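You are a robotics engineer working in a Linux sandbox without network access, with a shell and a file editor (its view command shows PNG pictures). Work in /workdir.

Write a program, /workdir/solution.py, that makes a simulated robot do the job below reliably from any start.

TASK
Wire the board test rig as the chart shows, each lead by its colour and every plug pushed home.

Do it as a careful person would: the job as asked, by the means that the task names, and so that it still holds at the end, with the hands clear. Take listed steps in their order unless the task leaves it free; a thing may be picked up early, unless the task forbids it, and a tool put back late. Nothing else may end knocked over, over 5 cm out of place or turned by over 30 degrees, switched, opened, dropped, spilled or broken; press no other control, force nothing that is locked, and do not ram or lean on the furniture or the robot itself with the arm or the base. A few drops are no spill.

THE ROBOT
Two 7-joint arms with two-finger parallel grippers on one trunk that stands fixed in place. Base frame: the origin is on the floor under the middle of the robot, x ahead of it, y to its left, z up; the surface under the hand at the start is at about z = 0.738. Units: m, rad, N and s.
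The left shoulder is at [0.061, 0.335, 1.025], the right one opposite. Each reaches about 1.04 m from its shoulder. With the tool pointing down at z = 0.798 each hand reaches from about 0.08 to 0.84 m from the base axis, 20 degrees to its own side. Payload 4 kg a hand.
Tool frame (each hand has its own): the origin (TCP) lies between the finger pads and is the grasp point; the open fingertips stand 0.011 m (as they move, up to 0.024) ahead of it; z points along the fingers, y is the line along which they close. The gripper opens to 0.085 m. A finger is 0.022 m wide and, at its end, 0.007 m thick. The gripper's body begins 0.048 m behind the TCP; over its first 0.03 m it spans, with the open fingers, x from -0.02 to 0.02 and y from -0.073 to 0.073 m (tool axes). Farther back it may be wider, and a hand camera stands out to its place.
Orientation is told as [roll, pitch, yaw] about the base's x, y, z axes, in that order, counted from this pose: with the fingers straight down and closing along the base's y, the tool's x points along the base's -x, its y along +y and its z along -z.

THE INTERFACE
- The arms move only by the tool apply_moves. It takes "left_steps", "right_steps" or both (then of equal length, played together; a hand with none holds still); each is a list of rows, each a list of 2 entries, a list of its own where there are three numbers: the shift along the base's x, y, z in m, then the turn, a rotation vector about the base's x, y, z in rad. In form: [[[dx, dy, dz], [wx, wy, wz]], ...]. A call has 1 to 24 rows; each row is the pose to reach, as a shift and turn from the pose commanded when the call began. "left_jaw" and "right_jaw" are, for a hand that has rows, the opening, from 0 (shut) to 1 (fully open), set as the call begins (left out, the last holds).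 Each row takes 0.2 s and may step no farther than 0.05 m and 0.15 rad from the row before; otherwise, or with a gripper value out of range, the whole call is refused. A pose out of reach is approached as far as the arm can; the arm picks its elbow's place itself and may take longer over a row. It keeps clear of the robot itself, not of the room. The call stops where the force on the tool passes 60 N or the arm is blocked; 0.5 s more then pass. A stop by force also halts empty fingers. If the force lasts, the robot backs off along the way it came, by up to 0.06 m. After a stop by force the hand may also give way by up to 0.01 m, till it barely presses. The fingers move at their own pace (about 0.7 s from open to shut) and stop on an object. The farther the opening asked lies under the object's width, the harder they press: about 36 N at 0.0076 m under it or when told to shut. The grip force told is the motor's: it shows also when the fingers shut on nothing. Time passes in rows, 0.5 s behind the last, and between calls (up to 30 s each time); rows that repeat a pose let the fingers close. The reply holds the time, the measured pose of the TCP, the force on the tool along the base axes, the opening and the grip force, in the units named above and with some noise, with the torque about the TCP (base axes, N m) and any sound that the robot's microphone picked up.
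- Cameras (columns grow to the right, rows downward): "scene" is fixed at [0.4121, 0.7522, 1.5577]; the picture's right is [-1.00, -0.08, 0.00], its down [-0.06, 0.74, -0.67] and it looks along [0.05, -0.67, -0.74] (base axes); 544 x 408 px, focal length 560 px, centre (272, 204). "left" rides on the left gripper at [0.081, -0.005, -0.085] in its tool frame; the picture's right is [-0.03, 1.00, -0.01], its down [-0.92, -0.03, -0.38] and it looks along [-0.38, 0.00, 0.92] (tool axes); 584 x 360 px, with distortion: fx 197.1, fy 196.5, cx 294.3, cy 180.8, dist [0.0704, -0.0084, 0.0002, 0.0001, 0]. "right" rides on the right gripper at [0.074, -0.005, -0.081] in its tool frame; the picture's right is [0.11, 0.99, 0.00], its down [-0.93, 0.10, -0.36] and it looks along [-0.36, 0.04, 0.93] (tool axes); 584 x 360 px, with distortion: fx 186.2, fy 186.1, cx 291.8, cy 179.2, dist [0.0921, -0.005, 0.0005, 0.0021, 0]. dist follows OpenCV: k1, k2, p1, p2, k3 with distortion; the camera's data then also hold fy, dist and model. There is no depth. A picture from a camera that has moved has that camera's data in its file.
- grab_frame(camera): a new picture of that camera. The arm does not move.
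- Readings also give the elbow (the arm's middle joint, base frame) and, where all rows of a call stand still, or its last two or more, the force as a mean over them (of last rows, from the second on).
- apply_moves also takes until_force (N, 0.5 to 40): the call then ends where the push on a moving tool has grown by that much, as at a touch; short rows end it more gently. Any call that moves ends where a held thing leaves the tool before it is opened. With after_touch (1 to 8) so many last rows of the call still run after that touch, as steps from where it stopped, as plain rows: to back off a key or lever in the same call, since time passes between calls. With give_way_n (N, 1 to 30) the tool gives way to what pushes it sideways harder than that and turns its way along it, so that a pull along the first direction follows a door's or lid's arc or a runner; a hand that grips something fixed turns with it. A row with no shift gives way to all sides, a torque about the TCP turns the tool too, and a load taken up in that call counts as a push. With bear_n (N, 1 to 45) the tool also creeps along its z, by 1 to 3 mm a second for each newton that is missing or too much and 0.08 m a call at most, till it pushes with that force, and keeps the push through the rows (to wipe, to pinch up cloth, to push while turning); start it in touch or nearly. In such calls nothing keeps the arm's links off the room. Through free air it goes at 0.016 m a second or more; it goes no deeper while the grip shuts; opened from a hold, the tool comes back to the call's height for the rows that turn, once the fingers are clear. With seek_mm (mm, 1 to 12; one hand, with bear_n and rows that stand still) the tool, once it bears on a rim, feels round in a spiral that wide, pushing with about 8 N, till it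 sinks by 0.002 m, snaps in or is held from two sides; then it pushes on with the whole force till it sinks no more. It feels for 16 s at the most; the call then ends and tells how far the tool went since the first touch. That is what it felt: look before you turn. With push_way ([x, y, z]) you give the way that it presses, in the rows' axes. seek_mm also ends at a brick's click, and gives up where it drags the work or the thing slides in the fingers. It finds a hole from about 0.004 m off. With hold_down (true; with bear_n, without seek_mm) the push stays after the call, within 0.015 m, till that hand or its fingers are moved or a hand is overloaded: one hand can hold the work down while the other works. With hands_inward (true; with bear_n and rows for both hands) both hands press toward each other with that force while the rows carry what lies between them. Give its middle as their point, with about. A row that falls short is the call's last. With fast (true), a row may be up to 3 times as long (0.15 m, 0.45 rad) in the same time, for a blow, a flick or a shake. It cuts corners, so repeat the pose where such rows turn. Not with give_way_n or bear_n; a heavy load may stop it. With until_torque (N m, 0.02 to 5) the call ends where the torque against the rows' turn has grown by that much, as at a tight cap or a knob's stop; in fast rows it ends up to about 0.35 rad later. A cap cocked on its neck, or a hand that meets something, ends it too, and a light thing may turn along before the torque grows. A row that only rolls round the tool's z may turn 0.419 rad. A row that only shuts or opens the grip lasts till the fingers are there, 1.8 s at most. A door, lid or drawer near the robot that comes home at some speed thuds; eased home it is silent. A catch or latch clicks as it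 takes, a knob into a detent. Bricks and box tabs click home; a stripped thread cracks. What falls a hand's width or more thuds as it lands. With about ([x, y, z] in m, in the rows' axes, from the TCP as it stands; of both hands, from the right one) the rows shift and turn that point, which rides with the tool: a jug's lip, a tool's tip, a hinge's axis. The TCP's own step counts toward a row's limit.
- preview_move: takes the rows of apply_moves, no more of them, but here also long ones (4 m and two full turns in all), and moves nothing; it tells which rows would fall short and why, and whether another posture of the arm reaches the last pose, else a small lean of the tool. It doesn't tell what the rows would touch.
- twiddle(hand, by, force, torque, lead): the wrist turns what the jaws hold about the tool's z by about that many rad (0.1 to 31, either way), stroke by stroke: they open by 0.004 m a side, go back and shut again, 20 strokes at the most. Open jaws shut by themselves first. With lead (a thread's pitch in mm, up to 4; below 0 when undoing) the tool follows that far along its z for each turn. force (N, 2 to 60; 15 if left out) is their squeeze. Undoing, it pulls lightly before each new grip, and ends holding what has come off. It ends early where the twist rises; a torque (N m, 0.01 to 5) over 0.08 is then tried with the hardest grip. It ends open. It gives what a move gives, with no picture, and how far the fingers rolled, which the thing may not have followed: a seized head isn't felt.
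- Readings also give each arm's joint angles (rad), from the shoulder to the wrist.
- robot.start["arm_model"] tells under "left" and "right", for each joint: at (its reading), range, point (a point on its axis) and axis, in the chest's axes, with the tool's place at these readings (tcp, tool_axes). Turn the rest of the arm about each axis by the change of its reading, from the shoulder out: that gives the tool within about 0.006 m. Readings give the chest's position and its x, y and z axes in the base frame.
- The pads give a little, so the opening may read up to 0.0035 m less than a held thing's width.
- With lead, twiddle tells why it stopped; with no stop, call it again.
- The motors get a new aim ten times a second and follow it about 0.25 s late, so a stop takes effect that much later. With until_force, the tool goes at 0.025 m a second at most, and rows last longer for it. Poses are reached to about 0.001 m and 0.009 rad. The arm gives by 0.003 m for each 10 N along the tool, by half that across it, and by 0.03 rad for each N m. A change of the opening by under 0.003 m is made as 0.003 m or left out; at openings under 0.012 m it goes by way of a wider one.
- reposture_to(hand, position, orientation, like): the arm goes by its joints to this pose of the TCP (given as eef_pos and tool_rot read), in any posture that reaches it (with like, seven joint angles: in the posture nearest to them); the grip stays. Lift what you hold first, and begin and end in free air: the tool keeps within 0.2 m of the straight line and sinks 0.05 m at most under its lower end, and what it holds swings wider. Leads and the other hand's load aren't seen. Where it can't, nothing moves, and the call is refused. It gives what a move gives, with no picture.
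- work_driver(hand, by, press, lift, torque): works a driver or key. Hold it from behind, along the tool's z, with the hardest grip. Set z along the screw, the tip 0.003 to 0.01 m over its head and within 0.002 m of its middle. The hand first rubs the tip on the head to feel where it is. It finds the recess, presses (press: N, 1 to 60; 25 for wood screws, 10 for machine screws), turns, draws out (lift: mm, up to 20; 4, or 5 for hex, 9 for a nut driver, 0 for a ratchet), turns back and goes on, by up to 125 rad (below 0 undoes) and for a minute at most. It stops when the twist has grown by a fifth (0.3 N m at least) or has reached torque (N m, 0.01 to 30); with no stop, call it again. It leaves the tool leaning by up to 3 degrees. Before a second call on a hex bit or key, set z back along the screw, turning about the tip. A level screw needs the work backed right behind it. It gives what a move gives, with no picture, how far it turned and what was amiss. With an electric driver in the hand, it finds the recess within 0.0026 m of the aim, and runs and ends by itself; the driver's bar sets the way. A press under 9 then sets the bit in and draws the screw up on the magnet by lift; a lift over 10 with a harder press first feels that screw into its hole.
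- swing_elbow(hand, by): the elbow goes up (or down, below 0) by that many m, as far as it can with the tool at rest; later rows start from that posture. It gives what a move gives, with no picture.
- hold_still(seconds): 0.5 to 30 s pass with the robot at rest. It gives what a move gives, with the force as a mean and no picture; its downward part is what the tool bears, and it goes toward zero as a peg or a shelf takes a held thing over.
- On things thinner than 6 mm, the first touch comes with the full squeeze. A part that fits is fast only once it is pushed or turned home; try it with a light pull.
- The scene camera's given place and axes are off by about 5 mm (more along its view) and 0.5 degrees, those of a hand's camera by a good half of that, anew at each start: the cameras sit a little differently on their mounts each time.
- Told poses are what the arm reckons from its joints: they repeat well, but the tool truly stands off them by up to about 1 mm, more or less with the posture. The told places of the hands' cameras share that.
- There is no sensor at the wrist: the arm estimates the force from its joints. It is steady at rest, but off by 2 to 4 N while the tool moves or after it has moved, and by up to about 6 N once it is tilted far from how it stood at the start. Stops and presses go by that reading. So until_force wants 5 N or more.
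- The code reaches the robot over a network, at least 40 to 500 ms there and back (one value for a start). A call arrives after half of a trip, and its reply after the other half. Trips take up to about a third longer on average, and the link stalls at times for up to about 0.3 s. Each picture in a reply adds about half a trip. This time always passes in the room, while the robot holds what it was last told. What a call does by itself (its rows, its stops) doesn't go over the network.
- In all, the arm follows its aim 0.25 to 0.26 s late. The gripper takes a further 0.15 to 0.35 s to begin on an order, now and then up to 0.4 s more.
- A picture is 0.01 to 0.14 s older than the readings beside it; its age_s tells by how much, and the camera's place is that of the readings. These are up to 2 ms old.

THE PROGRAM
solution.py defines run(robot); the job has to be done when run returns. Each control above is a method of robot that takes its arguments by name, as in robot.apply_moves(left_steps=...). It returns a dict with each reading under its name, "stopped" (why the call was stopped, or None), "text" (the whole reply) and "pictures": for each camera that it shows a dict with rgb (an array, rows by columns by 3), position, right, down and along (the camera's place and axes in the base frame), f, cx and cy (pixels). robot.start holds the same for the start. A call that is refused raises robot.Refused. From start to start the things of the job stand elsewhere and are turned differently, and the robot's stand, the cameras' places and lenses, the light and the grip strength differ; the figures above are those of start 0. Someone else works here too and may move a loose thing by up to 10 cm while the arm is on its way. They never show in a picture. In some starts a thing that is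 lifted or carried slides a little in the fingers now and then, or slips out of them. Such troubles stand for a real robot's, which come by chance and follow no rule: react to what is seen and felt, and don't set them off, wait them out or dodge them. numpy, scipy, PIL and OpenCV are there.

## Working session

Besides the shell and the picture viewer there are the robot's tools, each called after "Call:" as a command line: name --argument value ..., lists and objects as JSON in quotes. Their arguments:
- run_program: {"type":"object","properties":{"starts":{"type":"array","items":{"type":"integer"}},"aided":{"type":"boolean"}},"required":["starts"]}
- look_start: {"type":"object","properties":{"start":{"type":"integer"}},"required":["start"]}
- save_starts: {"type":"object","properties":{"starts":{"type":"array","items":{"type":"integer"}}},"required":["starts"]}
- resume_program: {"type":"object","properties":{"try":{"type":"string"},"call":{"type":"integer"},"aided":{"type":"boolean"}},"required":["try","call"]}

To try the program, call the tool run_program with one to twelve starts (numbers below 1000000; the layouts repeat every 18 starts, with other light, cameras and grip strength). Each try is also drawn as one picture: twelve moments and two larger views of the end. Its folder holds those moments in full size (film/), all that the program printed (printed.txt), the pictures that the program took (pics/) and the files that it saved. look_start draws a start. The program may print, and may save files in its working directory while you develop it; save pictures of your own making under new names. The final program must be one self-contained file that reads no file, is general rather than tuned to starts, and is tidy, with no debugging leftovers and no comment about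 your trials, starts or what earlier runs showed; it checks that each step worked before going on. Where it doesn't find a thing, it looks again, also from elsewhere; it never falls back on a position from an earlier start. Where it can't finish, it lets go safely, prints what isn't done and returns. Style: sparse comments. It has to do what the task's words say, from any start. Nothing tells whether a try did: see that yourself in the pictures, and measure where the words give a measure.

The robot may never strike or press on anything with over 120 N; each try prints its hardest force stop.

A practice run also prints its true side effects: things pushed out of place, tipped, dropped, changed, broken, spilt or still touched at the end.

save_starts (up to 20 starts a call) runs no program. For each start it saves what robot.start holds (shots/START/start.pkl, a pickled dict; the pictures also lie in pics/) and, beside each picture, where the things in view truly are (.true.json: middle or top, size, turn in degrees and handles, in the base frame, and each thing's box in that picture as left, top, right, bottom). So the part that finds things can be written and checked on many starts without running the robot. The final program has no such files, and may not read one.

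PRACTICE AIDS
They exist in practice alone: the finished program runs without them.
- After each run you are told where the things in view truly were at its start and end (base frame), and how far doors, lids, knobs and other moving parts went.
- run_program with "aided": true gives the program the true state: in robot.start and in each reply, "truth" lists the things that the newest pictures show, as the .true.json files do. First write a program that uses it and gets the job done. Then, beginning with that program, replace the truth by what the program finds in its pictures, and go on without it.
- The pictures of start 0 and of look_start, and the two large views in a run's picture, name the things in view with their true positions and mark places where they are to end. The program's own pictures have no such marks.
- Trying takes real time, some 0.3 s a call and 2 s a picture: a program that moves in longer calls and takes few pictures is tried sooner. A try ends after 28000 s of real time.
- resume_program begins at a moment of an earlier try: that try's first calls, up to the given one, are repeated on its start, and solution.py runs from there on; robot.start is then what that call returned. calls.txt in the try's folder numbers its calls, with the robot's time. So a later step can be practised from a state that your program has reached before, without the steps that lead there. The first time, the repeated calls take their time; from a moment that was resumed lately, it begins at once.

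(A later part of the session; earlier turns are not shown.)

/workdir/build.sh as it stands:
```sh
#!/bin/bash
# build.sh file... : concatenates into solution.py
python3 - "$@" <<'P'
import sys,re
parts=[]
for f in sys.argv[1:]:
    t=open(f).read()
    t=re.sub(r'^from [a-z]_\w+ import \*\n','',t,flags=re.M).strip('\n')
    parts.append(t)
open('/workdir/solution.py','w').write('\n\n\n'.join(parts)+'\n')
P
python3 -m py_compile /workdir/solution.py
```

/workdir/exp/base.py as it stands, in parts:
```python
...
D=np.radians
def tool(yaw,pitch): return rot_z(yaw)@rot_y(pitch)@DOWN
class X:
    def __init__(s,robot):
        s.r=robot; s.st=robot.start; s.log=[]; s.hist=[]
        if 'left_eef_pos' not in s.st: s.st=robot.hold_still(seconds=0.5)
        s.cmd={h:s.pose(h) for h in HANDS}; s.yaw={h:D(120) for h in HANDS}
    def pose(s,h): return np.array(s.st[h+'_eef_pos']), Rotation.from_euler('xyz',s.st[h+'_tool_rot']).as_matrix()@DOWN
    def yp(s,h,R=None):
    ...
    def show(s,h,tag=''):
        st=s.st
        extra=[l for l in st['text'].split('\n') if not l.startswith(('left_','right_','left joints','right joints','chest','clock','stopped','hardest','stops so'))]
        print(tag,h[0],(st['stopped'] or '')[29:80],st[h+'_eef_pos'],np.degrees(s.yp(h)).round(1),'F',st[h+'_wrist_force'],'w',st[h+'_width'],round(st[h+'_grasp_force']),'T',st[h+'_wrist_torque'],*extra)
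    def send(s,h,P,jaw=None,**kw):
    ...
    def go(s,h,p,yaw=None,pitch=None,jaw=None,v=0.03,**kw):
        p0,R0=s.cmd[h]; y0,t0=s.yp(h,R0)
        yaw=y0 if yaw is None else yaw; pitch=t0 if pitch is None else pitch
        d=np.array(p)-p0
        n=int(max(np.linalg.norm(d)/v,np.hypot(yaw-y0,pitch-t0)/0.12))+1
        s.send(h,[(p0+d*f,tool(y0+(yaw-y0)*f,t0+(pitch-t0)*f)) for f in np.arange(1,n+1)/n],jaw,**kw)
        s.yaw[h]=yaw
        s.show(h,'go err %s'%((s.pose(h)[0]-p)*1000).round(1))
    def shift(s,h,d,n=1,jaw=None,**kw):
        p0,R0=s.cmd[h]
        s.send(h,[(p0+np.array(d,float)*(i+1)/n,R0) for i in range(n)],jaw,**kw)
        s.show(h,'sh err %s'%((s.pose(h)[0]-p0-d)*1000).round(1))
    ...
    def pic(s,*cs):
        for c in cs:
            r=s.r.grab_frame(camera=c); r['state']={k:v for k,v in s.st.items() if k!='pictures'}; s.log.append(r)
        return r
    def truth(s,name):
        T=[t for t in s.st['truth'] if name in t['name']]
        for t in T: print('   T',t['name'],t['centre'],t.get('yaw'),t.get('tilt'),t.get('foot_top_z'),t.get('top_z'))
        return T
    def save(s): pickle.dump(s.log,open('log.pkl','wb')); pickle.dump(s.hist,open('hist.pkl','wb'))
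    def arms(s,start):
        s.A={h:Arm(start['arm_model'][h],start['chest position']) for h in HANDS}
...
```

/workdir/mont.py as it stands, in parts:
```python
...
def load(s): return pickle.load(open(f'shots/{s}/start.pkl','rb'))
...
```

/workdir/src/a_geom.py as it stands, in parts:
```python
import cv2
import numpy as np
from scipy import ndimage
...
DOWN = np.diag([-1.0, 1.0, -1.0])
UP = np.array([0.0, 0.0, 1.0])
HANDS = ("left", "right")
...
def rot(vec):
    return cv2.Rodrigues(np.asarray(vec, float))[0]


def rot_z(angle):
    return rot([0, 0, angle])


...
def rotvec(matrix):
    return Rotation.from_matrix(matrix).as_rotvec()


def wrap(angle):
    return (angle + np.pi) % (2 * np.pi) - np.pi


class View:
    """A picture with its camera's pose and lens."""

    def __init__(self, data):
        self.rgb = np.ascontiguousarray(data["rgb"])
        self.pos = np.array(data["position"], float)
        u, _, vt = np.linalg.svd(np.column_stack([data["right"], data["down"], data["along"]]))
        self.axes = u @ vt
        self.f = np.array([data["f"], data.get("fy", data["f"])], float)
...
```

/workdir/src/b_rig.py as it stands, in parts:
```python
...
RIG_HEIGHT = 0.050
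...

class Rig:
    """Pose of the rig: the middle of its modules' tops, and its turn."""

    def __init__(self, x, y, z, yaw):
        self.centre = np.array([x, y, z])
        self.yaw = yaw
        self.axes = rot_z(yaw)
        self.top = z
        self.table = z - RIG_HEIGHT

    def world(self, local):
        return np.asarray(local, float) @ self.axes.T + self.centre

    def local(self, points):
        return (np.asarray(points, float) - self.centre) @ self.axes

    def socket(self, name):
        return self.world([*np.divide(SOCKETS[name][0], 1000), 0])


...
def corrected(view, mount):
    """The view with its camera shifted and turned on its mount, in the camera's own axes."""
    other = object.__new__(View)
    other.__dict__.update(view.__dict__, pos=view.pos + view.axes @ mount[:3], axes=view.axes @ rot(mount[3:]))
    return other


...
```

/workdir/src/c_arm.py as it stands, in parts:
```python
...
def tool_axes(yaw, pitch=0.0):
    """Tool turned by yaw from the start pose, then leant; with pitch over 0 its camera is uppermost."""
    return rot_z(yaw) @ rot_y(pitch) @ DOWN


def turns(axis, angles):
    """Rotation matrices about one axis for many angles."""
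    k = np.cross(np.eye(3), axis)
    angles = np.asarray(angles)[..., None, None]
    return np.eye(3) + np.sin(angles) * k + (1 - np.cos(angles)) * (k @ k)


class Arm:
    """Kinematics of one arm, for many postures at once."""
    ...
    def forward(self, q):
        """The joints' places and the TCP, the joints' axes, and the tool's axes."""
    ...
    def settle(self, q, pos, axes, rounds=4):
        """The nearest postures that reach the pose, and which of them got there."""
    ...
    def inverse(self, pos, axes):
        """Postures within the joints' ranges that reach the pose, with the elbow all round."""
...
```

Call:
resume_program --try "010_start0" --call 16 --aided true

```text
start 0: the program ran to its end; ended at 62 s after 13 calls; force stops 0; side effects: test rig is still touched; rig black lead a is still touched; picture: runs/012_start0/film.png
truly, at the start (base frame, m): grey test lead middle [0.74, 0.143, 0.74]; grey barrel plug middle [0.714, 0.243, 0.743], turned 8.0 degrees; grey barrel plug middle [0.756, 0.246, 0.743], turned -24.0 degrees; red test lead middle [0.442, 0.235, 0.74]; red banana plug middle [0.465, 0.342, 0.743], turned -21.0 degrees; red banana plug middle [0.503, 0.327, 0.743], turned 159.0 degrees; yellow test lead middle [0.542, 0.289, 0.74]; yellow banana plug middle [0.638, 0.359, 0.743], turned 102.0 degrees; yellow banana plug middle [0.631, 0.317, 0.742], turned -90.0 degrees; black test lead middle [0.407, -0.288, 0.74]; black banana plug middle [0.517, -0.289, 0.743], turned -104.0 degrees; black banana plug middle [0.506, -0.328, 0.743], turned 76.0 degrees; blue test lead middle [0.412, -0.465, 0.744]; blue banana plug middle [0.486, -0.409, 0.743], turned -60.0 degrees; blue banana plug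 middle [0.541, -0.472, 0.743], turned 140.0 degrees; green test lead middle [0.319, -0.481, 0.74]
truly, at the end (base frame, m): grey test lead middle [0.74, 0.143, 0.74]; grey barrel plug middle [0.714, 0.243, 0.743], turned 8.0 degrees; grey barrel plug middle [0.756, 0.246, 0.743], turned -24.0 degrees; red test lead middle [0.442, 0.235, 0.74]; red banana plug middle [0.465, 0.342, 0.743], turned -21.0 degrees; red banana plug middle [0.503, 0.327, 0.743], turned 159.0 degrees; yellow test lead middle [0.542, 0.289, 0.74]; yellow banana plug middle [0.638, 0.359, 0.743], turned 102.0 degrees; yellow banana plug middle [0.631, 0.317, 0.742], turned -90.0 degrees; black test lead middle [0.509, -0.083, 0.793]; black banana plug middle [0.565, -0.046, 0.796], turned 76.0 degrees; black banana plug middle [0.52, -0.24, 0.748], turned 142.0 degrees; green test lead middle [0.319, -0.481, 0.74]; white test lead middle [0.547, -0.451, 0.741]; white wide plug middle [0.579, -0.35, 0.746], turned -103.0 degrees; white slim plug middle [0.614, -0.369, 0.744], turned 145.0 degrees
44, -0.2834, 0.7822] [166.1  44.8] F [-2.6, 0.9, 3.9] w 0.0252 0 T [0.07, 0.23, -0.08]
go err [ 0.4  0.2 -0.2] r  [0.4946, -0.2831, 0.763] [166.1  44.7] F [-4.0, 0.5, 3.0] w 0.0252 0 T [-0.11, -0.02, 0.07]
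sh err [0.3 0.2 0.1] r  [0.4945, -0.2831, 0.7633] [166.1  44.7] F [-2.9, 0.6, 3.6] w 0.0101 36 T [-0.08, 0.09, 0.05]
tip [0.0174 0.     0.0461]
sh err [0.7 0.3 0.1] r  [0.4949, -0.283, 0.8833] [166.2  44.9] F [-3.2, 0.3, 2.6] w 0.0101 36 T [-0.01, 0.14, 0.06]
go err [  5.1 -13.   -2. ] r ): the arm was blocked (upper arm on something outs [0.4751, -0.213, 0.898] [ 79.4 -28.3] F [0.0, 0.1, 0.6] w 0.0095 36 T [-0.01, -0.03, -0.06] the right upper arm leant on something, up to 29 N
[ 0.5708 -0.0522  0.7882]
go err [-0.2 -1.1 -1.7] r  [0.5605, -0.0708, 0.8914] [ 79.5 -28.2] F [-0.1, -0.3, 0.6] w 0.0095 36 T [0.1, -0.18, -0.1] the right upper arm leant on something, up to 15 N
go err [-0.4 -0.4 -1.2] r  [0.5603, -0.0701, 0.8369] [ 79.5 -28.4] F [-0.7, -0.3, 3.1] w 0.0095 36 T [0.11, -0.05, 0.02]
   T black banana plug [0.563, -0.058, 0.808] 81.0 17 [0.786, 0.831] None
   T black banana plug [0.519, -0.241, 0.749] 100.0 62 [0.734, 0.764] None
sh err [1.1 3.2 8.5] r  [0.5618, -0.0665, 0.8346] [ 79.6 -29.2] F [-1.8, 3.8, 15.2] w 0.0101 36 T [0.45, -0.08, -0.04]
   T black banana plug [0.564, -0.055, 0.807] 80.0 26 [0.786, 0.829] None
   T black banana plug [0.519, -0.241, 0.749] 108.0 62 [0.734, 0.764] None
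sh err [1.  4.2 8.1] r  [0.5617, -0.0655, 0.8342] [ 79.5 -28.3] F [-1.1, 2.0, 9.9] w 0.0101 36 T [0.22, -0.05, -0.04]
   T black banana plug [0.564, -0.055, 0.807] 80.0 28 [0.786, 0.828] None
   T black banana plug [0.519, -0.24, 0.749] 111.0 62 [0.734, 0.764] None
sh err [ 1.5 11.   1.8] r  [0.5622, -0.0587, 0.8279] [ 79.3 -29. ] F [0.0, 5.0, 13.5] w 0.0095 36 T [0.27, -0.14, -0.1]
   T black banana plug [0.564, -0.051, 0.804] 78.0 44 [0.785, 0.823] None
   T black banana plug [0.52, -0.24, 0.748] 126.0 64 [0.733, 0.763] None
sh err [  3.1  18.6 -11.8] r  [0.5638, -0.0511, 0.8143] [ 78.8 -28.8] F [0.0, 2.1, 17.5] w 0.0095 35 T [0.18, -0.02, -0.15]
   T black banana plug [0.565, -0.046, 0.796] 77.0 71 [0.784, 0.808] None
   T black banana plug [0.52, -0.24, 0.748] 142.0 66 [0.733, 0.763] None
sh err [  3.   18.5 -11.8] r  [0.5637, -0.0512, 0.8143] [ 78.8 -28.9] F [-1.3, 0.0, 27.7] w 0.0095 36 T [0.18, 0.09, -0.12]
   T black banana plug [0.565, -0.046, 0.796] 76.0 71 [0.784, 0.808] None
   T black banana plug [0.52, -0.24, 0.748] 142.0 66 [0.733, 0.763] None
```

```bash
cd /workdir; sed -n 16,22p runs/012_start0/calls.txt
cat > exp/e2.py <<'E'
RIG=Rig(0.53428,0.00199,0.7882,D(-6.04))
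def run(robot):
    x=X(robot); h='right'
    tip=np.array([0.0174,0,0.0461]); th=D(45)
    x.go(h,[0.56,-0.18,0.9],D(150),D(10))
    x.go(h,[0.53,-0.15,0.9],D(60),th-D(90))
    R=tool(D(60),th-D(90)); S=RIG.socket('REGULATOR -'); print(S)
    x.go(h,S+UP*0.06-R@tip)
    x.go(h,S+UP*0.005-R@tip,v=0.015)
    x.truth('black ban')
    x.shift(h,[0,0,-0.012],4)
    x.truth('black ban')
    for f in (10,15,20,28):
        x.shift(h,[0,0,0],10,bear_n=f,push_way=[0,0,-1],give_way_n=2)
        x.truth('black ban')
    x.pic('right')
    x.save()
E
./build.sh src/[a-c]_*.py exp/base.py exp/e2.py
```

```text
16 29.9 s grab_frame
17 34.1 s apply_moves
18 35.7 s apply_moves
19 37.4 s apply_moves
20 39.5 s apply_moves
21 45.0 s apply_moves
22 47.0 s apply_moves
```

Call:
resume_program --try "012_start0" --call 20 --aided true

```text
start 0: the program ran to its end; ended at 63 s after 10 calls; force stops 0; side effects: test rig is still touched; rig black lead a is still touched; picture: runs/013_start0/film.png
truly, at the start (base frame, m): grey test lead middle [0.74, 0.143, 0.74]; grey barrel plug middle [0.714, 0.243, 0.743], turned 8.0 degrees; grey barrel plug middle [0.756, 0.246, 0.743], turned -24.0 degrees; red test lead middle [0.442, 0.235, 0.74]; red banana plug middle [0.465, 0.342, 0.743], turned -21.0 degrees; red banana plug middle [0.503, 0.327, 0.743], turned 159.0 degrees; yellow test lead middle [0.542, 0.289, 0.74]; yellow banana plug middle [0.638, 0.359, 0.743], turned 102.0 degrees; yellow banana plug middle [0.631, 0.317, 0.742], turned -90.0 degrees; black test lead middle [0.407, -0.288, 0.74]; black banana plug middle [0.517, -0.289, 0.743], turned -104.0 degrees; black banana plug middle [0.506, -0.328, 0.743], turned 76.0 degrees; blue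 test lead middle [0.412, -0.465, 0.744]; blue banana plug middle [0.486, -0.409, 0.743], turned -60.0 degrees; blue banana plug middle [0.541, -0.472, 0.743], turned 140.0 degrees; green test lead middle [0.319, -0.481, 0.74]
truly, at the end (base frame, m): grey test lead middle [0.74, 0.143, 0.74]; grey barrel plug middle [0.714, 0.243, 0.743], turned 8.0 degrees; grey barrel plug middle [0.756, 0.246, 0.743], turned -24.0 degrees; red test lead middle [0.442, 0.235, 0.74]; red banana plug middle [0.465, 0.342, 0.743], turned -21.0 degrees; red banana plug middle [0.503, 0.327, 0.743], turned 159.0 degrees; yellow test lead middle [0.542, 0.289, 0.74]; yellow banana plug middle [0.638, 0.359, 0.743], turned 102.0 degrees; yellow banana plug middle [0.631, 0.317, 0.742], turned -90.0 degrees; black test lead middle [0.512, -0.088, 0.792]; black banana plug middle [0.566, -0.043, 0.797], turned 84.0 degrees; green test lead middle [0.319, -0.481, 0.74]; board test rig middle [0.534, 0.002, 0.763], turned -96.0 degrees; wiring chart middle [0.834, -0.065, 0.87], turned -103.0 degrees; screen cloth middle [0.777, 0.444, 0.759], its own corners [[0.879, 0.429, 0.744], [0.846, 0.456, 0.739], [0.709, 0.529, 0.738], [0.767, 0.34, 0.745]], 24% lying open
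go err [-0.6  0.4  0.4] r  [0.5594, -0.1796, 0.9004] [150.    9.8] F [-0.8, 0.6, 0.5] w 0.0095 36 T [-0.18, -0.08, -0.02]
go err [ 5.8 -4.6  0.1] r ): the arm was blocked (upper arm on something outs [0.5358, -0.1546, 0.9001] [ 79.6 -32.9] F [-0.2, -1.1, 0.0] w 0.0095 36 T [0.15, -0.11, -0.02] the right upper arm leant on something, up to 23 N
[ 0.5708 -0.0522  0.7882]
go err [-0.  -1.1 -1.3] r  [0.5606, -0.0708, 0.8918] [ 79.2 -32.8] F [-1.0, -0.4, 0.1] w 0.0095 36 T [0.03, -0.29, -0.06] the right upper arm leant on something, up to 11 N
go err [ 0.2 -1.  -1.5] r  [0.5608, -0.0707, 0.8366] [ 79.3 -32.9] F [-0.3, 0.4, 0.5] w 0.0095 36 T [-0.03, 0.01, -0.05]
   T black banana plug [0.563, -0.056, 0.809] 81.0 13 [0.787, 0.832] None
   T black banana plug [0.52, -0.249, 0.747] 120.0 67 [0.733, 0.761] None
sh err [1.7 2.1 8.6] r  [0.5623, -0.0676, 0.8347] [ 79.4 -33.7] F [-2.5, 0.4, 15.9] w 0.0101 36 T [0.47, -0.12, -0.06]
   T black banana plug [0.564, -0.054, 0.808] 80.0 19 [0.786, 0.83] None
   T black banana plug [0.52, -0.249, 0.747] 122.0 67 [0.733, 0.761] None
sh err [1.9 2.3 8.5] r  [0.5625, -0.0674, 0.8346] [ 79.3 -33.4] F [-1.7, -0.6, 10.0] w 0.0101 36 T [0.35, -0.15, -0.08]
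   T black banana plug [0.565, -0.054, 0.808] 80.0 20 [0.786, 0.83] None
   T black banana plug [0.52, -0.249, 0.747] 122.0 67 [0.733, 0.761] None
sh err [1.9 4.8 7.5] r  [0.5625, -0.0649, 0.8336] [ 79.4 -33.6] F [-0.6, 1.0, 14.5] w 0.0101 36 T [0.36, -0.1, -0.07]
   T black banana plug [0.565, -0.053, 0.808] 80.0 24 [0.786, 0.829] None
   T black banana plug [0.52, -0.249, 0.747] 122.0 67 [0.733, 0.761] None
sh err [ 3.1 16.3 -3.4] r  [0.5637, -0.0534, 0.8227] [ 79.1 -33.9] F [0.9, 5.0, 16.2] w 0.0095 36 T [0.09, -0.16, -0.03]
   T black banana plug [0.566, -0.045, 0.802] 78.0 52 [0.785, 0.819] None
   T black banana plug [0.52, -0.249, 0.747] 140.0 69 [0.733, 0.761] None
sh err [  3.5  18.9 -12. ] r  [0.5641, -0.0508, 0.8141] [ 78.9 -34.3] F [-2.4, -0.8, 27.8] w 0.0095 36 T [0.22, 0.0, 0.0]
   T black banana plug [0.566, -0.043, 0.797] 84.0 69 [0.784, 0.809] None
   T black banana plug [0.52, -0.249, 0.746] 149.0 70 [0.733, 0.76] None
```

```bash
cd /workdir; python3 - <<'E'
import pickle
L=pickle.load(open('runs/013_start0/log.pkl','rb'))
for t in L[-1]['truth']:
    if not('lead' in t['name'] or 'banana' in t['name']): print(t)
E
cat > exp/e1.py <<'E'
def run(robot):
    x=X(robot); h='left'; rng=np.random.default_rng(0)
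    x.hist.append((x.cmd[h],x.st))
    p=x.pose(h)[0]; y=0; t=0
    for P,Y,T in [([0.5,0.3,0.95],90,40),([0.5,0.2,0.9],180,30),([0.5,0.35,0.95],270,45),([0.45,0.1,0.95],300,-45),([0.5,0.1,0.95],150,0),([0.5,0.1,0.95],0,-45),([0.55,0.3,1.0],0,0)]:
        P=np.array(P);Y=D(Y);T=D(T)
        for f in (1/3,2/3,1): x.go(h,p+(P-p)*f,y+(Y-y)*f,t+(T-t)*f)
        x.shift(h,[0,0,0],5)
        p,y,t=P,Y,T
    x.save()
    print('.'*2500)
E
./build.sh src/[a-c]_*.py exp/base.py exp/e1.py
```

```text
{'name': 'grey barrel plug', 'centre': [0.714, 0.243, 0.743], 'size': [0.01, 0.01, 0.036], 'yaw': 8.0, 'tilt': 90, 'foot_top_z': [0.738, 0.747]}
{'name': 'grey barrel plug', 'centre': [0.756, 0.246, 0.743], 'size': [0.01, 0.01, 0.036], 'yaw': -24.0, 'tilt': 90, 'foot_top_z': [0.738, 0.747]}
{'name': 'board test rig', 'centre': [0.534, 0.002, 0.763], 'size': [0.36, 0.22, 0.05], 'yaw': -96.0, 'tilt': 0, 'foot_top_z': [0.738, 0.788]}
{'name': 'wiring chart', 'centre': [0.834, -0.065, 0.87], 'size': [0.42, 0.193, 0.265], 'yaw': -103.0, 'tilt': 0, 'foot_top_z': [0.738, 1.003]}
{'name': 'screen cloth', 'centre': [0.777, 0.444, 0.759], 'corners': [[0.691, 0.443, 0.747], [0.767, 0.34, 0.745], [0.879, 0.429, 0.744], [0.709, 0.529, 0.738]], 'top_z': 0.805, 'own_corners': [[0.879, 0.429, 0.744], [0.846, 0.456, 0.739], [0.709, 0.529, 0.738], [0.767, 0.34, 0.745]], 'lies_open': 0.24}
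```

Call:
run_program --starts '[8]'

```text
start 8: the program ran to its end; ended at 55 s after 28 calls; force stops 0; side effects: none; picture: runs/014_start8/film.png
truly, at the start (base frame, m): grey test lead middle [0.662, 0.046, 0.735]; grey barrel plug middle [0.627, 0.138, 0.737], turned -69.0 degrees; grey barrel plug middle [0.655, 0.138, 0.736], turned -131.0 degrees; red test lead middle [0.546, 0.182, 0.735]; red banana plug middle [0.499, 0.255, 0.736], turned 4.0 degrees; red banana plug middle [0.504, 0.295, 0.736], turned -163.0 degrees; yellow test lead middle [0.601, 0.245, 0.734]; yellow banana plug middle [0.55, 0.357, 0.736], turned 5.0 degrees; yellow banana plug middle [0.655, 0.347, 0.736], turned -175.0 degrees; black test lead middle [0.511, -0.357, 0.735]; black banana plug middle [0.608, -0.34, 0.736], turned 148.0 degrees; black banana plug middle [0.59, -0.388, 0.736], turned -156.0 degrees; blue test lead middle [0.455, -0.385, 0.736]; blue banana plug middle [0.521, -0.393, 0.737], turned 52.0 degrees; blue banana plug middle [0.572, -0.416, 0.737], turned 154.0 degrees; green test lead middle [0.48, -0.508, 0.734]
truly, at the end (base frame, m): grey test lead middle [0.662, 0.046, 0.735]; grey barrel plug middle [0.627, 0.138, 0.737], turned -69.0 degrees; grey barrel plug middle [0.655, 0.138, 0.736], turned -131.0 degrees; red test lead middle [0.546, 0.182, 0.735]; red banana plug middle [0.499, 0.255, 0.736], turned 4.0 degrees; red banana plug middle [0.504, 0.295, 0.736], turned -163.0 degrees; yellow test lead middle [0.601, 0.245, 0.734]; yellow banana plug middle [0.55, 0.357, 0.736], turned 5.0 degrees; yellow banana plug middle [0.655, 0.347, 0.736], turned -175.0 degrees; black test lead middle [0.511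, -0.357, 0.735]; black banana plug middle [0.608, -0.34, 0.736], turned 148.0 degrees; black banana plug middle [0.59, -0.388, 0.736], turned -156.0 degrees; blue test lead middle [0.455, -0.385, 0.736]; blue banana plug middle [0.521, -0.393, 0.737], turned 52.0 degrees; blue banana plug middle [0.572, -0.416, 0.737], turned 154.0 degrees; green test lead middle [0.48, -0.508, 0.734]
...........................................................................................................................................................................................................................................................................................................................................................................................................................................................................................................................................................................................................................................................................................................................................................................................................................................................................................................................................................................................................................................................................................................................................................................................................................................................................................................................................................................................................................................................................................................................................................................................................................................................................................................................................................................................................................................................................................................................................................................................................................................................................................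........................................................................................................................................................................................................................................................................................................................................................................................................................................................................................................
```

```bash
cd /workdir; cat > t7.py <<'E'
from dev import *
np.set_printoptions(precision=2)
H=pickle.load(open('runs/014_start8/hist.pkl','rb'))
st=H[0][1]; h='left'; A=Arm(st['arm_model'][h],st['chest position'])
home=np.array(st[h+'_joint angles'])
for (a,sa),(b,sb) in zip(H,H[1:]):
    q=np.array([sa[h+'_joint angles']]); w=rotvec(b[1]@a[1].T)
    for f in np.linspace(0,1,11)[1:]:
        q,_=A.settle(q,a[0]+(b[0]-a[0])*f,rot(w*f)@a[1])
    qb=np.array(sb[h+'_joint angles'])
    P,Hn,_=A.forward(q); J=np.concatenate([np.cross(Hn,P[:,7:]-P[:,:7]),Hn],2)[0].T
    n=np.linalg.svd(J)[2][-1]; n*=np.sign(n@(home-q[0]))
    ez=(A.forward(q+0.01*n)[0][0,3]-P[0,3])*100
    print(qb,'dt %.1f null %.3f other %.3f home %.2f mid %.2f'%(sb['clock']-sa['clock'],n@(qb-q[0]),np.linalg.norm(qb-q[0]-n*(n@(qb-q[0]))),n@(home-q[0]),n@(A.limits.mean(1)-q[0])),ez,np.array(sb[h+'_elbow']),[k[:30] for k in sb if 'reach' in k])
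E
python3 t7.py
```

```text
[-0.07  0.65 -0.54  1.25  0.13  1.46  2.19] dt 1.7 null -0.004 other 0.013 home 0.00 mid -0.12 [-0.04 -0.09  0.04] [0.31 0.35 1.36] []
[-0.34  0.65 -0.5   1.39 -0.13  1.37  2.04] dt 1.9 null -0.006 other 0.004 home 0.02 mid -0.29 [-0.01 -0.11  0.03] [0.29 0.42 1.36] []
[-0.68  0.61 -0.48  1.67 -0.45  1.14  2.06] dt 1.8 null -0.006 other 0.013 home 0.08 mid -0.42 [ 0.03 -0.11  0.03] [0.24 0.49 1.37] []
[-0.68  0.62 -0.48  1.67 -0.44  1.14  2.05] dt 1.9 null -0.002 other 0.008 home 0.09 mid -0.42 [ 0.03 -0.11  0.03] [0.24 0.49 1.37] []
[-0.64  0.42 -0.48  2.04 -0.73  0.65  1.83] dt 1.9 null -0.006 other 0.003 home 0.16 mid -0.43 [ 0.02 -0.09  0.02] [0.19 0.44 1.41] []
[-0.31  0.3  -0.42  2.25 -0.95  0.16  1.38] dt 1.8 null -0.000 other 0.019 home 0.03 mid -1.04 [-0.01 -0.05  0.01] [0.17 0.37 1.43] []
[ 1.08  0.4   0.84  2.23 -0.72  0.18  0.33] dt 2.3 null -0.076 other 0.015 home 0.05 mid -1.33 [-0.01 -0.05 -0.02] [0.15 0.19 1.41] []
[ 1.08  0.4   0.85  2.23 -0.72  0.18  0.33] dt 1.9 null 0.001 other 0.014 home 0.15 mid -1.23 [-0.01 -0.04 -0.01] [0.15 0.19 1.41] []
[ 1.45  0.7   1.39  2.18 -0.71  0.4  -0.21] dt 1.9 null -0.054 other 0.002 home 0.39 mid -1.20 [-0.01 -0.08 -0.07] [0.1  0.06 1.34] []
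[ 1.4   1.06  1.61  1.98 -0.65  0.82 -0.7 ] dt 1.8 null -0.017 other 0.004 home 0.26 mid -1.30 [ 0.02 -0.07 -0.14] [ 0.14 -0.03  1.22] []
[ 1.15  1.26  1.7   1.68 -0.56  1.26 -1.09] dt 1.8 null -0.011 other 0.008 home 0.08 mid 1.45 [-0.04  0.04  0.16] [ 0.23 -0.03  1.15] []
[ 1.15  1.26  1.7   1.68 -0.56  1.26 -1.09] dt 1.9 null 0.001 other 0.008 home 0.09 mid 1.47 [-0.04  0.04  0.17] [ 0.23 -0.03  1.15] []
[ 1.1   1.    1.65  1.65 -0.76  1.49 -1.17] dt 1.9 null -0.004 other 0.005 home 0.38 mid 1.75 [-0.05  0.08  0.16] [0.23 0.02 1.25] []
[ 1.12  0.8   1.62  1.89 -1.06  1.48 -1.17] dt 1.9 null 0.004 other 0.003 home 0.67 mid 2.04 [-0.06  0.12  0.15] [0.2  0.06 1.31] []
[ 1.16  0.68  1.52  2.32 -1.58  1.4  -0.9 ] dt 1.8 null 0.010 other 0.009 home 1.48 mid 2.31 [-0.05  0.16  0.14] [0.18 0.09 1.35] []
[ 1.16  0.68  1.52  2.32 -1.58  1.4  -0.9 ] dt 1.8 null -0.001 other 0.012 home 1.48 mid 2.30 [-0.05  0.16  0.14] [0.18 0.09 1.35] []
[ 0.89  0.8   1.26  1.68 -1.12  1.69 -0.65] dt 2.5 null 0.010 other 0.006 home 1.37 mid 2.36 [-0.03  0.12  0.12] [0.26 0.1  1.31] []
[ 0.96  0.85  1.18  1.35 -0.81  1.69 -0.16] dt 2.4 null 0.012 other 0.005 home 1.26 mid 2.15 [-0.    0.11  0.1 ] [0.25 0.07 1.3 ] []
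[ 1.09  0.71  1.1   1.5  -0.64  1.32  0.58] dt 2.5 null -0.001 other 0.003 home 1.18 mid 2.08 [0.02 0.11 0.08] [0.2  0.09 1.34] []
[ 1.09  0.71  1.1   1.5  -0.64  1.32  0.59] dt 1.9 null 0.001 other 0.005 home 1.18 mid 2.08 [0.02 0.11 0.08] [0.2  0.09 1.34] []
[ 1.06  0.78  0.92  1.3  -0.36  1.44  1.2 ] dt 2.4 null -0.014 other 0.005 home 1.24 mid 1.93 [0.03 0.1  0.07] [0.21 0.07 1.32] []
[1.32 0.67 0.88 1.6  0.02 1.01 1.68] dt 2.4 null -0.007 other 0.004 home 1.15 mid 1.84 [0.06 0.09 0.06] [0.13 0.07 1.35] []
[1.62 0.51 1.12 2.22 0.56 0.04 1.88] dt 2.5 null -0.014 other 0.015 home 0.36 mid -1.07 [-0.01 -0.01 -0.01] [0.06 0.12 1.39] []
[1.62 0.51 1.12 2.22 0.56 0.04 1.88] dt 1.9 null 0.002 other 0.012 home 0.37 mid -1.06 [-0.01 -0.01 -0.01] [0.06 0.12 1.39] []
[0.89 0.25 0.48 2.03 0.26 0.42 2.48] dt 1.6 null -0.046 other 0.016 home 1.14 mid 1.62 [0.02 0.05 0.01] [0.13 0.25 1.43] []
[ 0.41  0.3   0.23  1.75 -0.03  0.84  2.96] dt 1.5 null 0.150 other 0.015 home 1.19 mid 1.47 [0.01 0.07 0.01] [0.18 0.28 1.43] []
[ 0.01  0.47 -0.07  1.4   0.03  1.28  3.06] dt 1.4 null 0.408 other 0.014 home 1.07 mid 1.33 [0.   0.09 0.01] [0.25 0.33 1.4 ] []
[ 0.02  0.47 -0.07  1.4   0.04  1.28  3.06] dt 1.9 null -0.002 other 0.003 home 0.68 mid 0.83 [ 0.01  0.09 -0.  ] [0.25 0.33 1.4 ] []
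```

```bash
cd /workdir
cat > src/d_motion.py <<'E'
from c_arm import *

FULL_OPENING = 0.085
FINGER_END, FINGER_HALF = 0.0237, 0.011
CHART_WIDTH, CHART_LENGTH, CHART_LEAN = 0.42, 0.30, np.radians(28)
# Spheres (x, y, z, radius) that cover the hand behind its fingertips, in the tool's axes.
HAND_SPHERES = np.array([
    [0, 0.018, -0.012, 0.012], [0, -0.018, -0.012, 0.012], [0, 0.035, -0.045, 0.02], [0, -0.035, -0.045, 0.02],
    [0, 0.05, -0.075, 0.022], [0, -0.05, -0.075, 0.022], [0, 0, -0.05, 0.02], [0, 0, -0.095, 0.04],
    [0, 0, -0.135, 0.045], [0, 0, -0.185, 0.047], [0, 0, -0.245, 0.05], [0, 0, -0.31, 0.06],
    [0.084, 0, -0.097, 0.024], [0.055, 0.025, -0.16, 0.028], [0.055, -0.025, -0.16, 0.028], [-0.05, 0, -0.1, 0.022]])
ARM_RADII = np.concatenate([HAND_SPHERES[:, 3], [0.05, 0.05, 0.055, 0.075, 0.07, 0.065, 0.065, 0.07]])


class Trouble(Exception):
    """A step did not work."""


def other(hand):
    return HANDS[1 - HANDS.index(hand)]


def aim_axes(aim):
    """Tool axes of aims given as (x, y, z, yaw, pitch)."""
    aim = np.asarray(aim)
    return turns(UP, aim[..., 3]) @ turns([0, 1.0, 0], aim[..., 4]) @ DOWN


def aim_at(point, held, yaw, pitch):
    """The aim that brings a point given in the tool's axes to a point in the room."""
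    return np.array([*(point - tool_axes(yaw, pitch) @ held), yaw, pitch])


def raised(aim, height):
    return np.asarray(aim) + [0, 0, height, 0, 0]


def box_distance(points, half):
    d = np.abs(points) - half
    return np.linalg.norm(np.maximum(d, 0), axis=-1) + np.minimum(d.max(-1), 0)


def spheres(points, tool):
    hand = points[:, 7, None] + HAND_SPHERES[:, :3] @ tool.transpose(0, 2, 1)
    share = np.array([0.25, 0.5, 0.75, 1])[:, None]
    links = [points[:, a, None] + (points[:, b] - points[:, a])[:, None] * share for a, b in ((5, 3), (3, 1))]
    return np.concatenate([hand] + links, 1)


class Room:
    """What the arms keep clear of. The bench's frame lies at its near right corner, the chart's at its foot."""

    def __init__(self, rig, bench, chart):
        self.rig, self.bench, self.chart = rig, bench, chart
        self.filled = {}

    def distance(self, points):
        rig = self.rig
        local = rig.local(points)
        gaps = [points[..., 2] - rig.table, box_distance(local + [0, 0, 0.05], [0.103, 0.173, 0.05])]
        for name in self.filled:
            gaps.append(box_distance(points - rig.socket(name), [0, 0, 0.035]) - 0.007)
        x, y, z = np.moveaxis(self.chart.local(points), -1, 0)
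        face = z * np.sin(CHART_LEAN) - x * np.cos(CHART_LEAN)
        gaps.append(np.maximum.reduce([face, np.abs(y) - CHART_WIDTH / 2, z - 0.27]) - 0.012)
        gaps.append(self.bench.local(points)[..., 1] - 0.03)
        gaps.append(np.hypot(points[..., 0] + 0.03, points[..., 1]) - 0.06)
        return np.minimum.reduce(gaps)


class Body:
    """The robot's two arms: where they are aimed, and how they get elsewhere."""

    def __init__(self, robot, start):
        self.robot, self.state, self.room = robot, start, None
        self.arms = {h: Arm(start["arm_model"][h], start["chest position"]) for h in HANDS}
        self.mounts = {h: np.zeros(6) for h in HANDS}
        self.told, self.aims = {}, {}
        for hand in HANDS:
            self.resync(hand)

    def pose(self, hand):
        turn = Rotation.from_euler("xyz", self.state[hand + "_tool_rot"]).as_matrix()
        return np.array(self.state[hand + "_eef_pos"]), turn @ DOWN

    def joints(self, hand):
        return np.array(self.state[hand + "_joint angles"])

    def width(self, hand):
        return self.state[hand + "_width"]

    def force(self, hand):
        return np.array(self.state[hand + "_wrist_force"])

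    def resync(self, hand):
        pos, axes = self.told[hand] = self.pose(hand)
        yaw = np.arctan2(-axes[0, 1], axes[1, 1])
        self.aims[hand] = np.array([*pos, yaw, np.arctan2(axes[2, 0], -axes[2, 2])])

    def look(self, camera):
        view = View(self.robot.grab_frame(camera=camera)["pictures"][camera])
        if camera in HANDS:
            view = corrected(view, self.mounts[camera])
            view.tool, view.width = self.pose(camera), self.width(camera)
        return view

    def move(self, hand, *aims, step=0.04, jaw=None, **options):
        """Goes straight from aim to aim; tells whether the hand got there unstopped."""
        rows, last = [], self.aims[hand]
        for aim in aims:
            d = np.asarray(aim) - last
            count = int(max(np.linalg.norm(d[:3]) / step, np.linalg.norm(d[3:]) / 0.13)) + 1
            rows += [last + d * (i + 1) / count for i in range(count)]
            last = rows[-1]
        if jaw is not None:
            options[hand + "_jaw"] = min(jaw / FULL_OPENING, 1.0)
        for chunk in np.array_split(rows, -(-len(rows) // 24)):
            pos, axes = self.told[hand]
            steps = [[(row[:3] - pos).tolist(), rotvec(aim_axes(row) @ axes.T).tolist()] for row in chunk]
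            self.state = self.robot.apply_moves(**{hand + "_steps": steps}, **options)
            self.aims[hand], self.told[hand] = chunk[-1], (chunk[-1][:3], aim_axes(chunk[-1]))
            if self.state["stopped"] or "out of reach" in self.state["text"]:
                self.resync(hand)
                self.aims[hand][3] = chunk[-1][3] + wrap(self.aims[hand][3] - chunk[-1][3])
                return False
        return True

    def shift(self, hand, by, **options):
        return self.move(hand, self.aims[hand] + [*by, 0, 0], **options)

    def grip(self, hand, opening):
        self.shift(hand, [0, 0, 0], jaw=opening)

    def risk(self, hand, q, rival=None):
        """A cost for each posture: small in the open, infinite where it would touch or pass a joint's end."""
        arm = self.arms[hand]
        points, _, tool = arm.forward(q)
        centres = spheres(points, tool)
        gaps = self.room.distance(centres) - ARM_RADII
        near_hand, near_arm = gaps[:, :16].min(1), gaps[:, 16:].min(1)
        if rival is not False:
            rival = self.joints(other(hand)) if rival is None else rival
            others = spheres(*self.arms[other(hand)].forward(rival[None])[::2])[0]
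            squares = (centres ** 2).sum(-1)[..., None] + (others ** 2).sum(-1) - 2 * centres @ others.T
            apart = np.sqrt(np.abs(squares)) - ARM_RADII - ARM_RADII[:, None]
            near_arm = np.minimum(near_arm, apart.min((1, 2)) - 0.015)
        slack = arm.slack(q)
        cost = (np.maximum(1 - near_hand / 0.015, 0) + np.maximum(1 - near_arm / 0.04, 0)
                + np.maximum(1 - slack / 0.2, 0) + np.maximum(1 - q[:, 3] / 0.6, 0))
        return np.where((near_hand < 0) | (near_arm < 0) | (slack < 0), np.inf, cost)

    def simulate(self, hand, q, paths, rival=None):
        """Where the arm's joints end up along each path of aims, the worst risk on it, and their travel."""
        arm, q = self.arms[hand], q.copy()
        worst, travel = np.zeros(len(q)), np.zeros(len(q))
        for begin, end in zip(paths.swapaxes(0, 1), paths.swapaxes(0, 1)[1:]):
            d = end - begin
            counts = (np.maximum(np.linalg.norm(d[:, :3], axis=1) / 0.04, np.linalg.norm(d[:, 3:], axis=1) / 0.2) + 1) // 1
            for i in range(1, int(counts.max()) + 1):
                live = np.flatnonzero(np.isfinite(worst) & (counts >= i))
                if not len(live):
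                    break
                aims = begin[live] + d[live] * (i / counts[live, None])
                new, reached = arm.settle(q[live], aims[:, :3], aim_axes(aims))
                jump = np.abs(new - q[live]).max(1)
                cost = self.risk(hand, new, rival) + 4 * np.maximum(jump - 0.35, 0)
                worst[live] = np.maximum(worst[live], np.where(reached & (jump < 0.7), cost, np.inf))
                travel[live] += jump
                q[live] = new
        return q, worst, travel

    def approaches(self, hand, aim):
        """Ways from the present aim to another: straight or over the top, turning either way round."""
        now, ways = self.aims[hand], []
        turn = wrap(aim[3] - now[3])
        for yaw in (now[3] + turn, now[3] + turn - np.copysign(2 * np.pi, turn)):
            end = np.array([*aim[:3], yaw, aim[4]])
            far = np.linalg.norm(end[:2] - now[:2]) > 0.06 or abs(yaw - now[3]) > 0.6
            height = self.room.rig.top + 0.13 if far else 0
            ways.append([now] + [raised(a, max(height - a[2], 0)) for a in (now, end)] + [end])
        return np.array(ways)

    def plan(self, hand, paths, costs, rival=None):
        """Ranks the postures from which the arm can follow one of the paths: (cost, index, posture, way there)."""
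        arm, now = self.arms[hand], self.joints(hand)
        paths = np.array(paths, float)
        firsts, which = np.unique(paths[:, 0], axis=0, return_inverse=True)
        ways = np.concatenate([self.approaches(hand, aim) for aim in firsts])
        ends, risks, travels = self.simulate(hand, np.tile(now, (len(ways), 1)), ways, rival)
        options = []
        for k, aim in enumerate(firsts):
            starts = [(ends[i], ways[i], 0.5 * risks[i] + 0.08 * travels[i]) for i in (2 * k, 2 * k + 1)]
            postures = arm.inverse(aim[:3], aim_axes(aim))
            starts += [(q, None, 0.5 + 0.5 * risk + 0.2 * np.abs(q - now).max())
                       for q, risk in zip(postures, self.risk(hand, postures, rival))]
            options += [(i, *start) for start in starts if np.isfinite(start[2]) for i in np.flatnonzero(which == k)]
        if not options:
            return []
        index, postures, ways, efforts = zip(*options)
        ends, risks, travels = self.simulate(hand, np.array(postures), paths[list(index)], rival)
        totals = np.take(costs, index) + efforts + risks + 0.05 * travels
        return [Plan(totals[i], hand, index[i], paths[index[i]], postures[i], ends[i], ways[i])
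                for i in np.argsort(totals)[:40] if np.isfinite(totals[i])]

    def joint_route(self, hand, goal):
        """Postures to pass on the way to another, such that the hand stays high and clear."""
        arm, now = self.arms[hand], self.joints(hand)
        ends = arm.forward(np.array([now, goal]))[0][:, 7]
        rng = np.random.default_rng(0)
        vias = (now + goal) / 2 + rng.normal(size=(150, 7)) * np.linspace(0, 1, 150)[:, None] * [1, 0.6, 1, 0.6, 1, 1, 0.5]
        share = np.linspace(0, 1, 13)[1:, None, None]
        q = np.concatenate([now + (vias - now) * share, vias + (goal - vias) * share])
        flat = q.reshape(-1, 7)
        points, _, tool = arm.forward(flat)
        from_ends = np.linalg.norm(points[:, 7, None] - ends, axis=-1)
        floor = np.minimum((ends[:, 2] - 0.012 + 0.5 * from_ends).min(1), self.room.rig.top + 0.12)
        wide = (points[:, 7, 2] < floor) | (points[:, 7, 0] < 0.2) | (np.abs(points[:, 5:, 1]).max(1) > 0.65)
        risks = np.where(wide, np.inf, self.risk(hand, flat)).reshape(q.shape[:2]).max(0)
        totals = risks + 0.3 * (np.abs(vias - now).max(1) + np.abs(goal - vias).max(1)) + np.linspace(0, 0.3, 150)
        best = totals.argmin()
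        if not np.isfinite(totals[best]):
            return None
        track = np.concatenate([ends[:1], points[:, 7].reshape(len(q), -1, 3)[:, best]])
        stops = [0]
        while stops[-1] < len(q):
            a = stops[-1]
            b = len(q) if best == 0 or a >= len(share) else len(share)
            while b > a + 1 and (np.linalg.norm(track[a:b + 1] - np.linspace(track[a], track[b], b + 1 - a), axis=1).max() > 0.12
                                 or track[a:b + 1, 2].min() < min(track[a, 2], track[b, 2]) - 0.03):
                b -= 1
            stops.append(b)
        return q[np.array(stops[1:]) - 1, best]

    def take_up(self, plan):
        """Brings the arm to a plan's first aim in the plan's posture."""
        hand, aim = plan.hand, plan.path[0]
        if plan.way is not None:
            if not self.move(hand, *plan.way[1:]):
                raise Trouble("the %s arm was stopped on its way" % hand)
        else:
            route = self.joint_route(hand, plan.posture)
            if route is None:
                return False
            points, _, tools = self.arms[hand].forward(route)
            points[-1, 7], tools[-1] = aim[:3], aim_axes(aim)
            for q, pos, axes in zip(route, points[:, 7], tools):
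                try:
                    self.state = self.robot.reposture_to(
                        hand=hand, position=pos.tolist(), like=q.tolist(),
                        orientation=Rotation.from_matrix(axes @ DOWN).as_euler("xyz").tolist())
                except self.robot.Refused as refusal:
                    raise Trouble("the %s arm can't change its posture: %s" % (hand, refusal))
                self.resync(hand)
                if self.state["stopped"]:
                    raise Trouble("the %s arm was stopped on its way" % hand)
        self.aims[hand], self.told[hand] = aim.copy(), (aim[:3], aim_axes(aim))
        return True

    def start_best(self, plans):
        for plan in sorted(plans, key=lambda plan: plan.cost):
            if self.take_up(plan):
                return plan
        raise Trouble("no arm can get there")

    def go(self, hand, aims, costs=None):
        """Goes to the best of several aims."""
        costs = np.zeros(len(aims)) if costs is None else costs
        return self.start_best(self.plan(hand, np.array(aims)[:, None], costs))
E
python3 - <<'E'
s=open('src/a_geom.py').read()
s=s.replace("import cv2\n","from collections import namedtuple\n\nimport cv2\n",1)
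s=s.replace('''class View:''','''class Frame:
    """An upright frame: its origin and its turn about the vertical."""

    def __init__(self, x, y, z, yaw):
        self.centre, self.yaw, self.axes = np.array([x, y, z]), yaw, rot_z(yaw)

    def world(self, local):
        return np.asarray(local, float) @ self.axes.T + self.centre

    def local(self, points):
        return (np.asarray(points, float) - self.centre) @ self.axes


class View:''')
open('src/a_geom.py','w').write(s)
s=open('src/b_rig.py').read()
a=s.index('class Rig'); b=s.index('    def socket')
s=s[:a]+'''class Rig(Frame):
    """The rig's frame lies in the middle of its modules' tops."""

    def __init__(self, x, y, z, yaw):
        super().__init__(x, y, z, yaw)
        self.top, self.table = z, z - RIG_HEIGHT

'''+s[b:]
open('src/b_rig.py','w').write(s)
s=open('src/d_motion.py').read()
s=s.replace('''

class Trouble''','''
Plan = namedtuple("Plan", "cost hand index path posture end way")


class Trouble''')
open('src/d_motion.py','w').write(s)
E
cat > exp/dbg.py <<'E'
import pickle,time
np.set_printoptions(precision=4,suppress=True,linewidth=200)
D=np.radians
class Spy:
    """Logs all calls."""
    def __init__(s,robot):
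        s.r=robot; s.Refused=robot.Refused; s.calls=[]; s.start=dict(robot.start)
        if 'left_eef_pos' not in s.start: s.start.update(robot.hold_still(seconds=0.5))
        if 'arm_model' not in s.start: s.start['arm_model']=ARM_MODEL
    def __getattr__(s,name):
        def f(**kw):
            t=time.time(); r=getattr(s.r,name)(**kw); s.calls.append((name,kw,r,time.time()-t)); return r
        return f
    def save(s): pickle.dump(s.calls,open('calls.pkl','wb'))
def show(b,h,tag='',name=None):
    st=b.state
    extra=[l for l in st['text'].split('\n') if not l.startswith(('left_','right_','left joints','right joints','chest','clock','hardest','stops so'))]
    T=[(t['centre'],t['yaw'],t['tilt']) for t in st.get('truth',[]) if name and name in t['name']]
    P,R=b.pose(h)
    print(len(b.robot.calls),tag,P,'e',((P-b.told[h][0])*1000).round(1),'p%.1f'%np.degrees(np.arctan2(R[2,0],-R[2,2])),'F',st[h+'_wrist_force'],'w',st[h+'_width'],*T[:1],*[e[:90] for e in extra])
def body0(robot):
    r=Spy(robot); b=Body(r,r.start)
    b.room=Room(Rig(0.53428,0.00199,0.7882,D(-6.04)),Frame(0.193,-0.576,0.7382,D(-13)),Frame(0.74,-0.043,0.7382,D(-13)))
    b.mounts={'left': np.array([ 0.74, -4.04, -2.85, -2.17,  2.48, -0.39])/1000, 'right': np.array([ 3.88,  0.28,  1.89, -3.07,  4.08,  0.54])/1000}
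    return b
CORNER=np.array([-0.011,0,0.0237])
E
python3 -c "
import pickle
print('ARM_MODEL=',pickle.load(open('shots/0/start.pkl','rb'))['arm_model'])" >> exp/dbg.py
cat > exp/e1.py <<'E'
def fetch(b,h,c,head,half,back,sock,yaws,name,th=45):
    rig=b.room.rig; a=rot_z(D(head))[:,0]; yaw=D(head+180); th=D(th)
    g=np.array(c)+a*(half-back); g[2]=rig.table+0.0007
    pick=aim_at(g,CORNER,yaw,th); tip=aim_axes(pick).T@(c+a*half-pick[:3])
    paths=[]
    for y in yaws:
        for k in (0,1):
            t=wrap(rig.yaw+D(y)-yaw); t-=k*np.copysign(2*np.pi,t)
            ins=aim_at(rig.socket(sock),tip,yaw+t,th-np.pi/2)
            paths.append([raised(pick,0.08),pick,raised(pick,0.15),raised(ins,0.08),raised(ins,0.005),raised(ins,-0.012)])
    t=time.time(); plans=b.plan(h,paths,np.zeros(len(paths))); print('plan',time.time()-t,[(round(p.cost,2),p.index,p.way is None) for p in plans[:3]])
    p=b.start_best(plans).path
    b.move(h,raised(p[1],0.01),jaw=0.028); b.move(h,p[1],step=0.005); b.grip(h,0); show(b,h,'grip',name)
    b.move(h,*p[2:4]); b.move(h,p[4],step=0.02); show(b,h,'hover',name); print(rig.socket(sock),b.joints(h),plans[0].end)
def run(robot):
    b=body0(robot); h='right'
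    b.go('left',[[0.45,0.3,0.95,0,0]])
    fetch(b,h,np.array([0.517,-0.289,0.7428]),-14,0.0215,0.036,'REGULATOR -',[0,30,60,90],'black ban')
    b.shift(h,[0,0,-0.012],step=0.003); show(b,h,'in','black ban')
    for f in (10,15,20,28):
        b.move(h,*[b.aims[h]]*10,bear_n=f,push_way=[0,0,-1],give_way_n=2); show(b,h,'bear','black ban')
    b.look(h); b.robot.save()
E
./build.sh src/[a-d]_*.py exp/dbg.py exp/e1.py
```

```text
(no output)
```

Call:
run_program --starts '[0]' --aided true

```text
start 0: the program ran to its end; ended at 38 s after 14 calls; force stops 0; side effects: rig black lead a is still touched; picture: runs/015_start0/film.png
truly, at the start (base frame, m): grey test lead middle [0.74, 0.143, 0.74]; grey barrel plug middle [0.714, 0.243, 0.743], turned 8.0 degrees; grey barrel plug middle [0.756, 0.246, 0.743], turned -24.0 degrees; red test lead middle [0.442, 0.235, 0.74]; red banana plug middle [0.465, 0.342, 0.743], turned -21.0 degrees; red banana plug middle [0.503, 0.327, 0.743], turned 159.0 degrees; yellow test lead middle [0.542, 0.289, 0.74]; yellow banana plug middle [0.638, 0.359, 0.743], turned 102.0 degrees; yellow banana plug middle [0.631, 0.317, 0.742], turned -90.0 degrees; black test lead middle [0.407, -0.288, 0.74]; black banana plug middle [0.517, -0.289, 0.743], turned -104.0 degrees; black banana plug middle [0.506, -0.328, 0.743], turned 76.0 degrees; blue test lead middle [0.412, -0.465, 0.744]; blue banana plug middle [0.486, -0.409, 0.743], turned -60.0 degrees; blue banana plug middle [0.541, -0.472, 0.743], turned 140.0 degrees; green test lead middle [0.319, -0.481, 0.74]
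truly, at the end (base frame, m): grey test lead middle [0.74, 0.143, 0.74]; grey barrel plug middle [0.714, 0.243, 0.743], turned 8.0 degrees; grey barrel plug middle [0.756, 0.246, 0.743], turned -24.0 degrees; red test lead middle [0.442, 0.235, 0.74]; red banana plug middle [0.465, 0.342, 0.743], turned -21.0 degrees; red banana plug middle [0.503, 0.327, 0.743], turned 159.0 degrees; yellow test lead middle [0.542, 0.289, 0.74]; yellow banana plug middle [0.638, 0.359, 0.743], turned 102.0 degrees; yellow banana plug middle [0.631, 0.317, 0.742], turned -90.0 degrees; black test lead middle [0.546, -0.052, 0.783]; black banana plug middle [0.57, -0.052, 0.792], turned 54.0 degrees; black banana plug middle [0.517, -0.2, 0.745], turned -7.0 degrees; white test lead middle [0.547, -0.451, 0.741]; white wide plug middle [0.579, -0.35, 0.746], turned -103.0 degrees; white slim plug middle [0.614, -0.369, 0.744], turned 145.0 degrees; board test rig middle [0.534, 0.002, 0.763], turned -96.0 degrees
plan 0.15627217292785645 [(np.float64(2.56), np.int64(4), True), (np.float64(2.56), np.int64(5), True), (np.float64(2.57), np.int64(7), True)]
6 grip [ 0.4943 -0.2838  0.7634] e [ 0.1 -0.5 -0. ] p44.7 F [-2.7, 1.5, 2.9] w 0.0095 ([0.517, -0.29, 0.743], 80.0, 90)
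8 hover [ 0.5587 -0.0686  0.8374] e [ 0.1  0.2 -0.8] p-45.1 F [-1.9, -1.7, 1.5] w 0.0095 ([0.571, -0.052, 0.814], 54.0, 1)
[ 0.5708 -0.0522  0.7882] [-0.262  0.836 -0.703  2.072  0.257 -0.22  -2.569] [-0.2478  0.8745 -0.684   2.0751  0.2358 -0.2563 -2.5277]
9 in [ 0.5586 -0.0685  0.8283] e [-0.   0.3  2.1] p-45.2 F [-2.2, -1.5, 6.7] w 0.0095 ([0.571, -0.052, 0.804], 54.0, 1)
10 bear [ 0.5589 -0.0682  0.8271] e [0.3 0.6 0.9] p-45.4 F [-2.9, -1.1, 9.9] w 0.0095 ([0.571, -0.052, 0.803], 54.0, 2)
11 bear [ 0.5591 -0.0682  0.8208] e [ 0.5  0.6 -5.4] p-46.6 F [-3.5, -2.0, 15.9] w 0.0095 ([0.571, -0.052, 0.798], 54.0, 3)
12 bear [ 0.559  -0.0684  0.8197] e [ 0.4  0.4 -6.5] p-47.3 F [-2.3, -2.5, 18.5] w 0.0095 ([0.571, -0.052, 0.797], 54.0, 3)
13 bear [ 0.5579 -0.0692  0.8139] e [ -0.7  -0.4 -12.3] p-48.8 F [-3.4, -1.0, 28.3] w 0.0101 ([0.57, -0.052, 0.792], 54.0, 0) heard: snap
```

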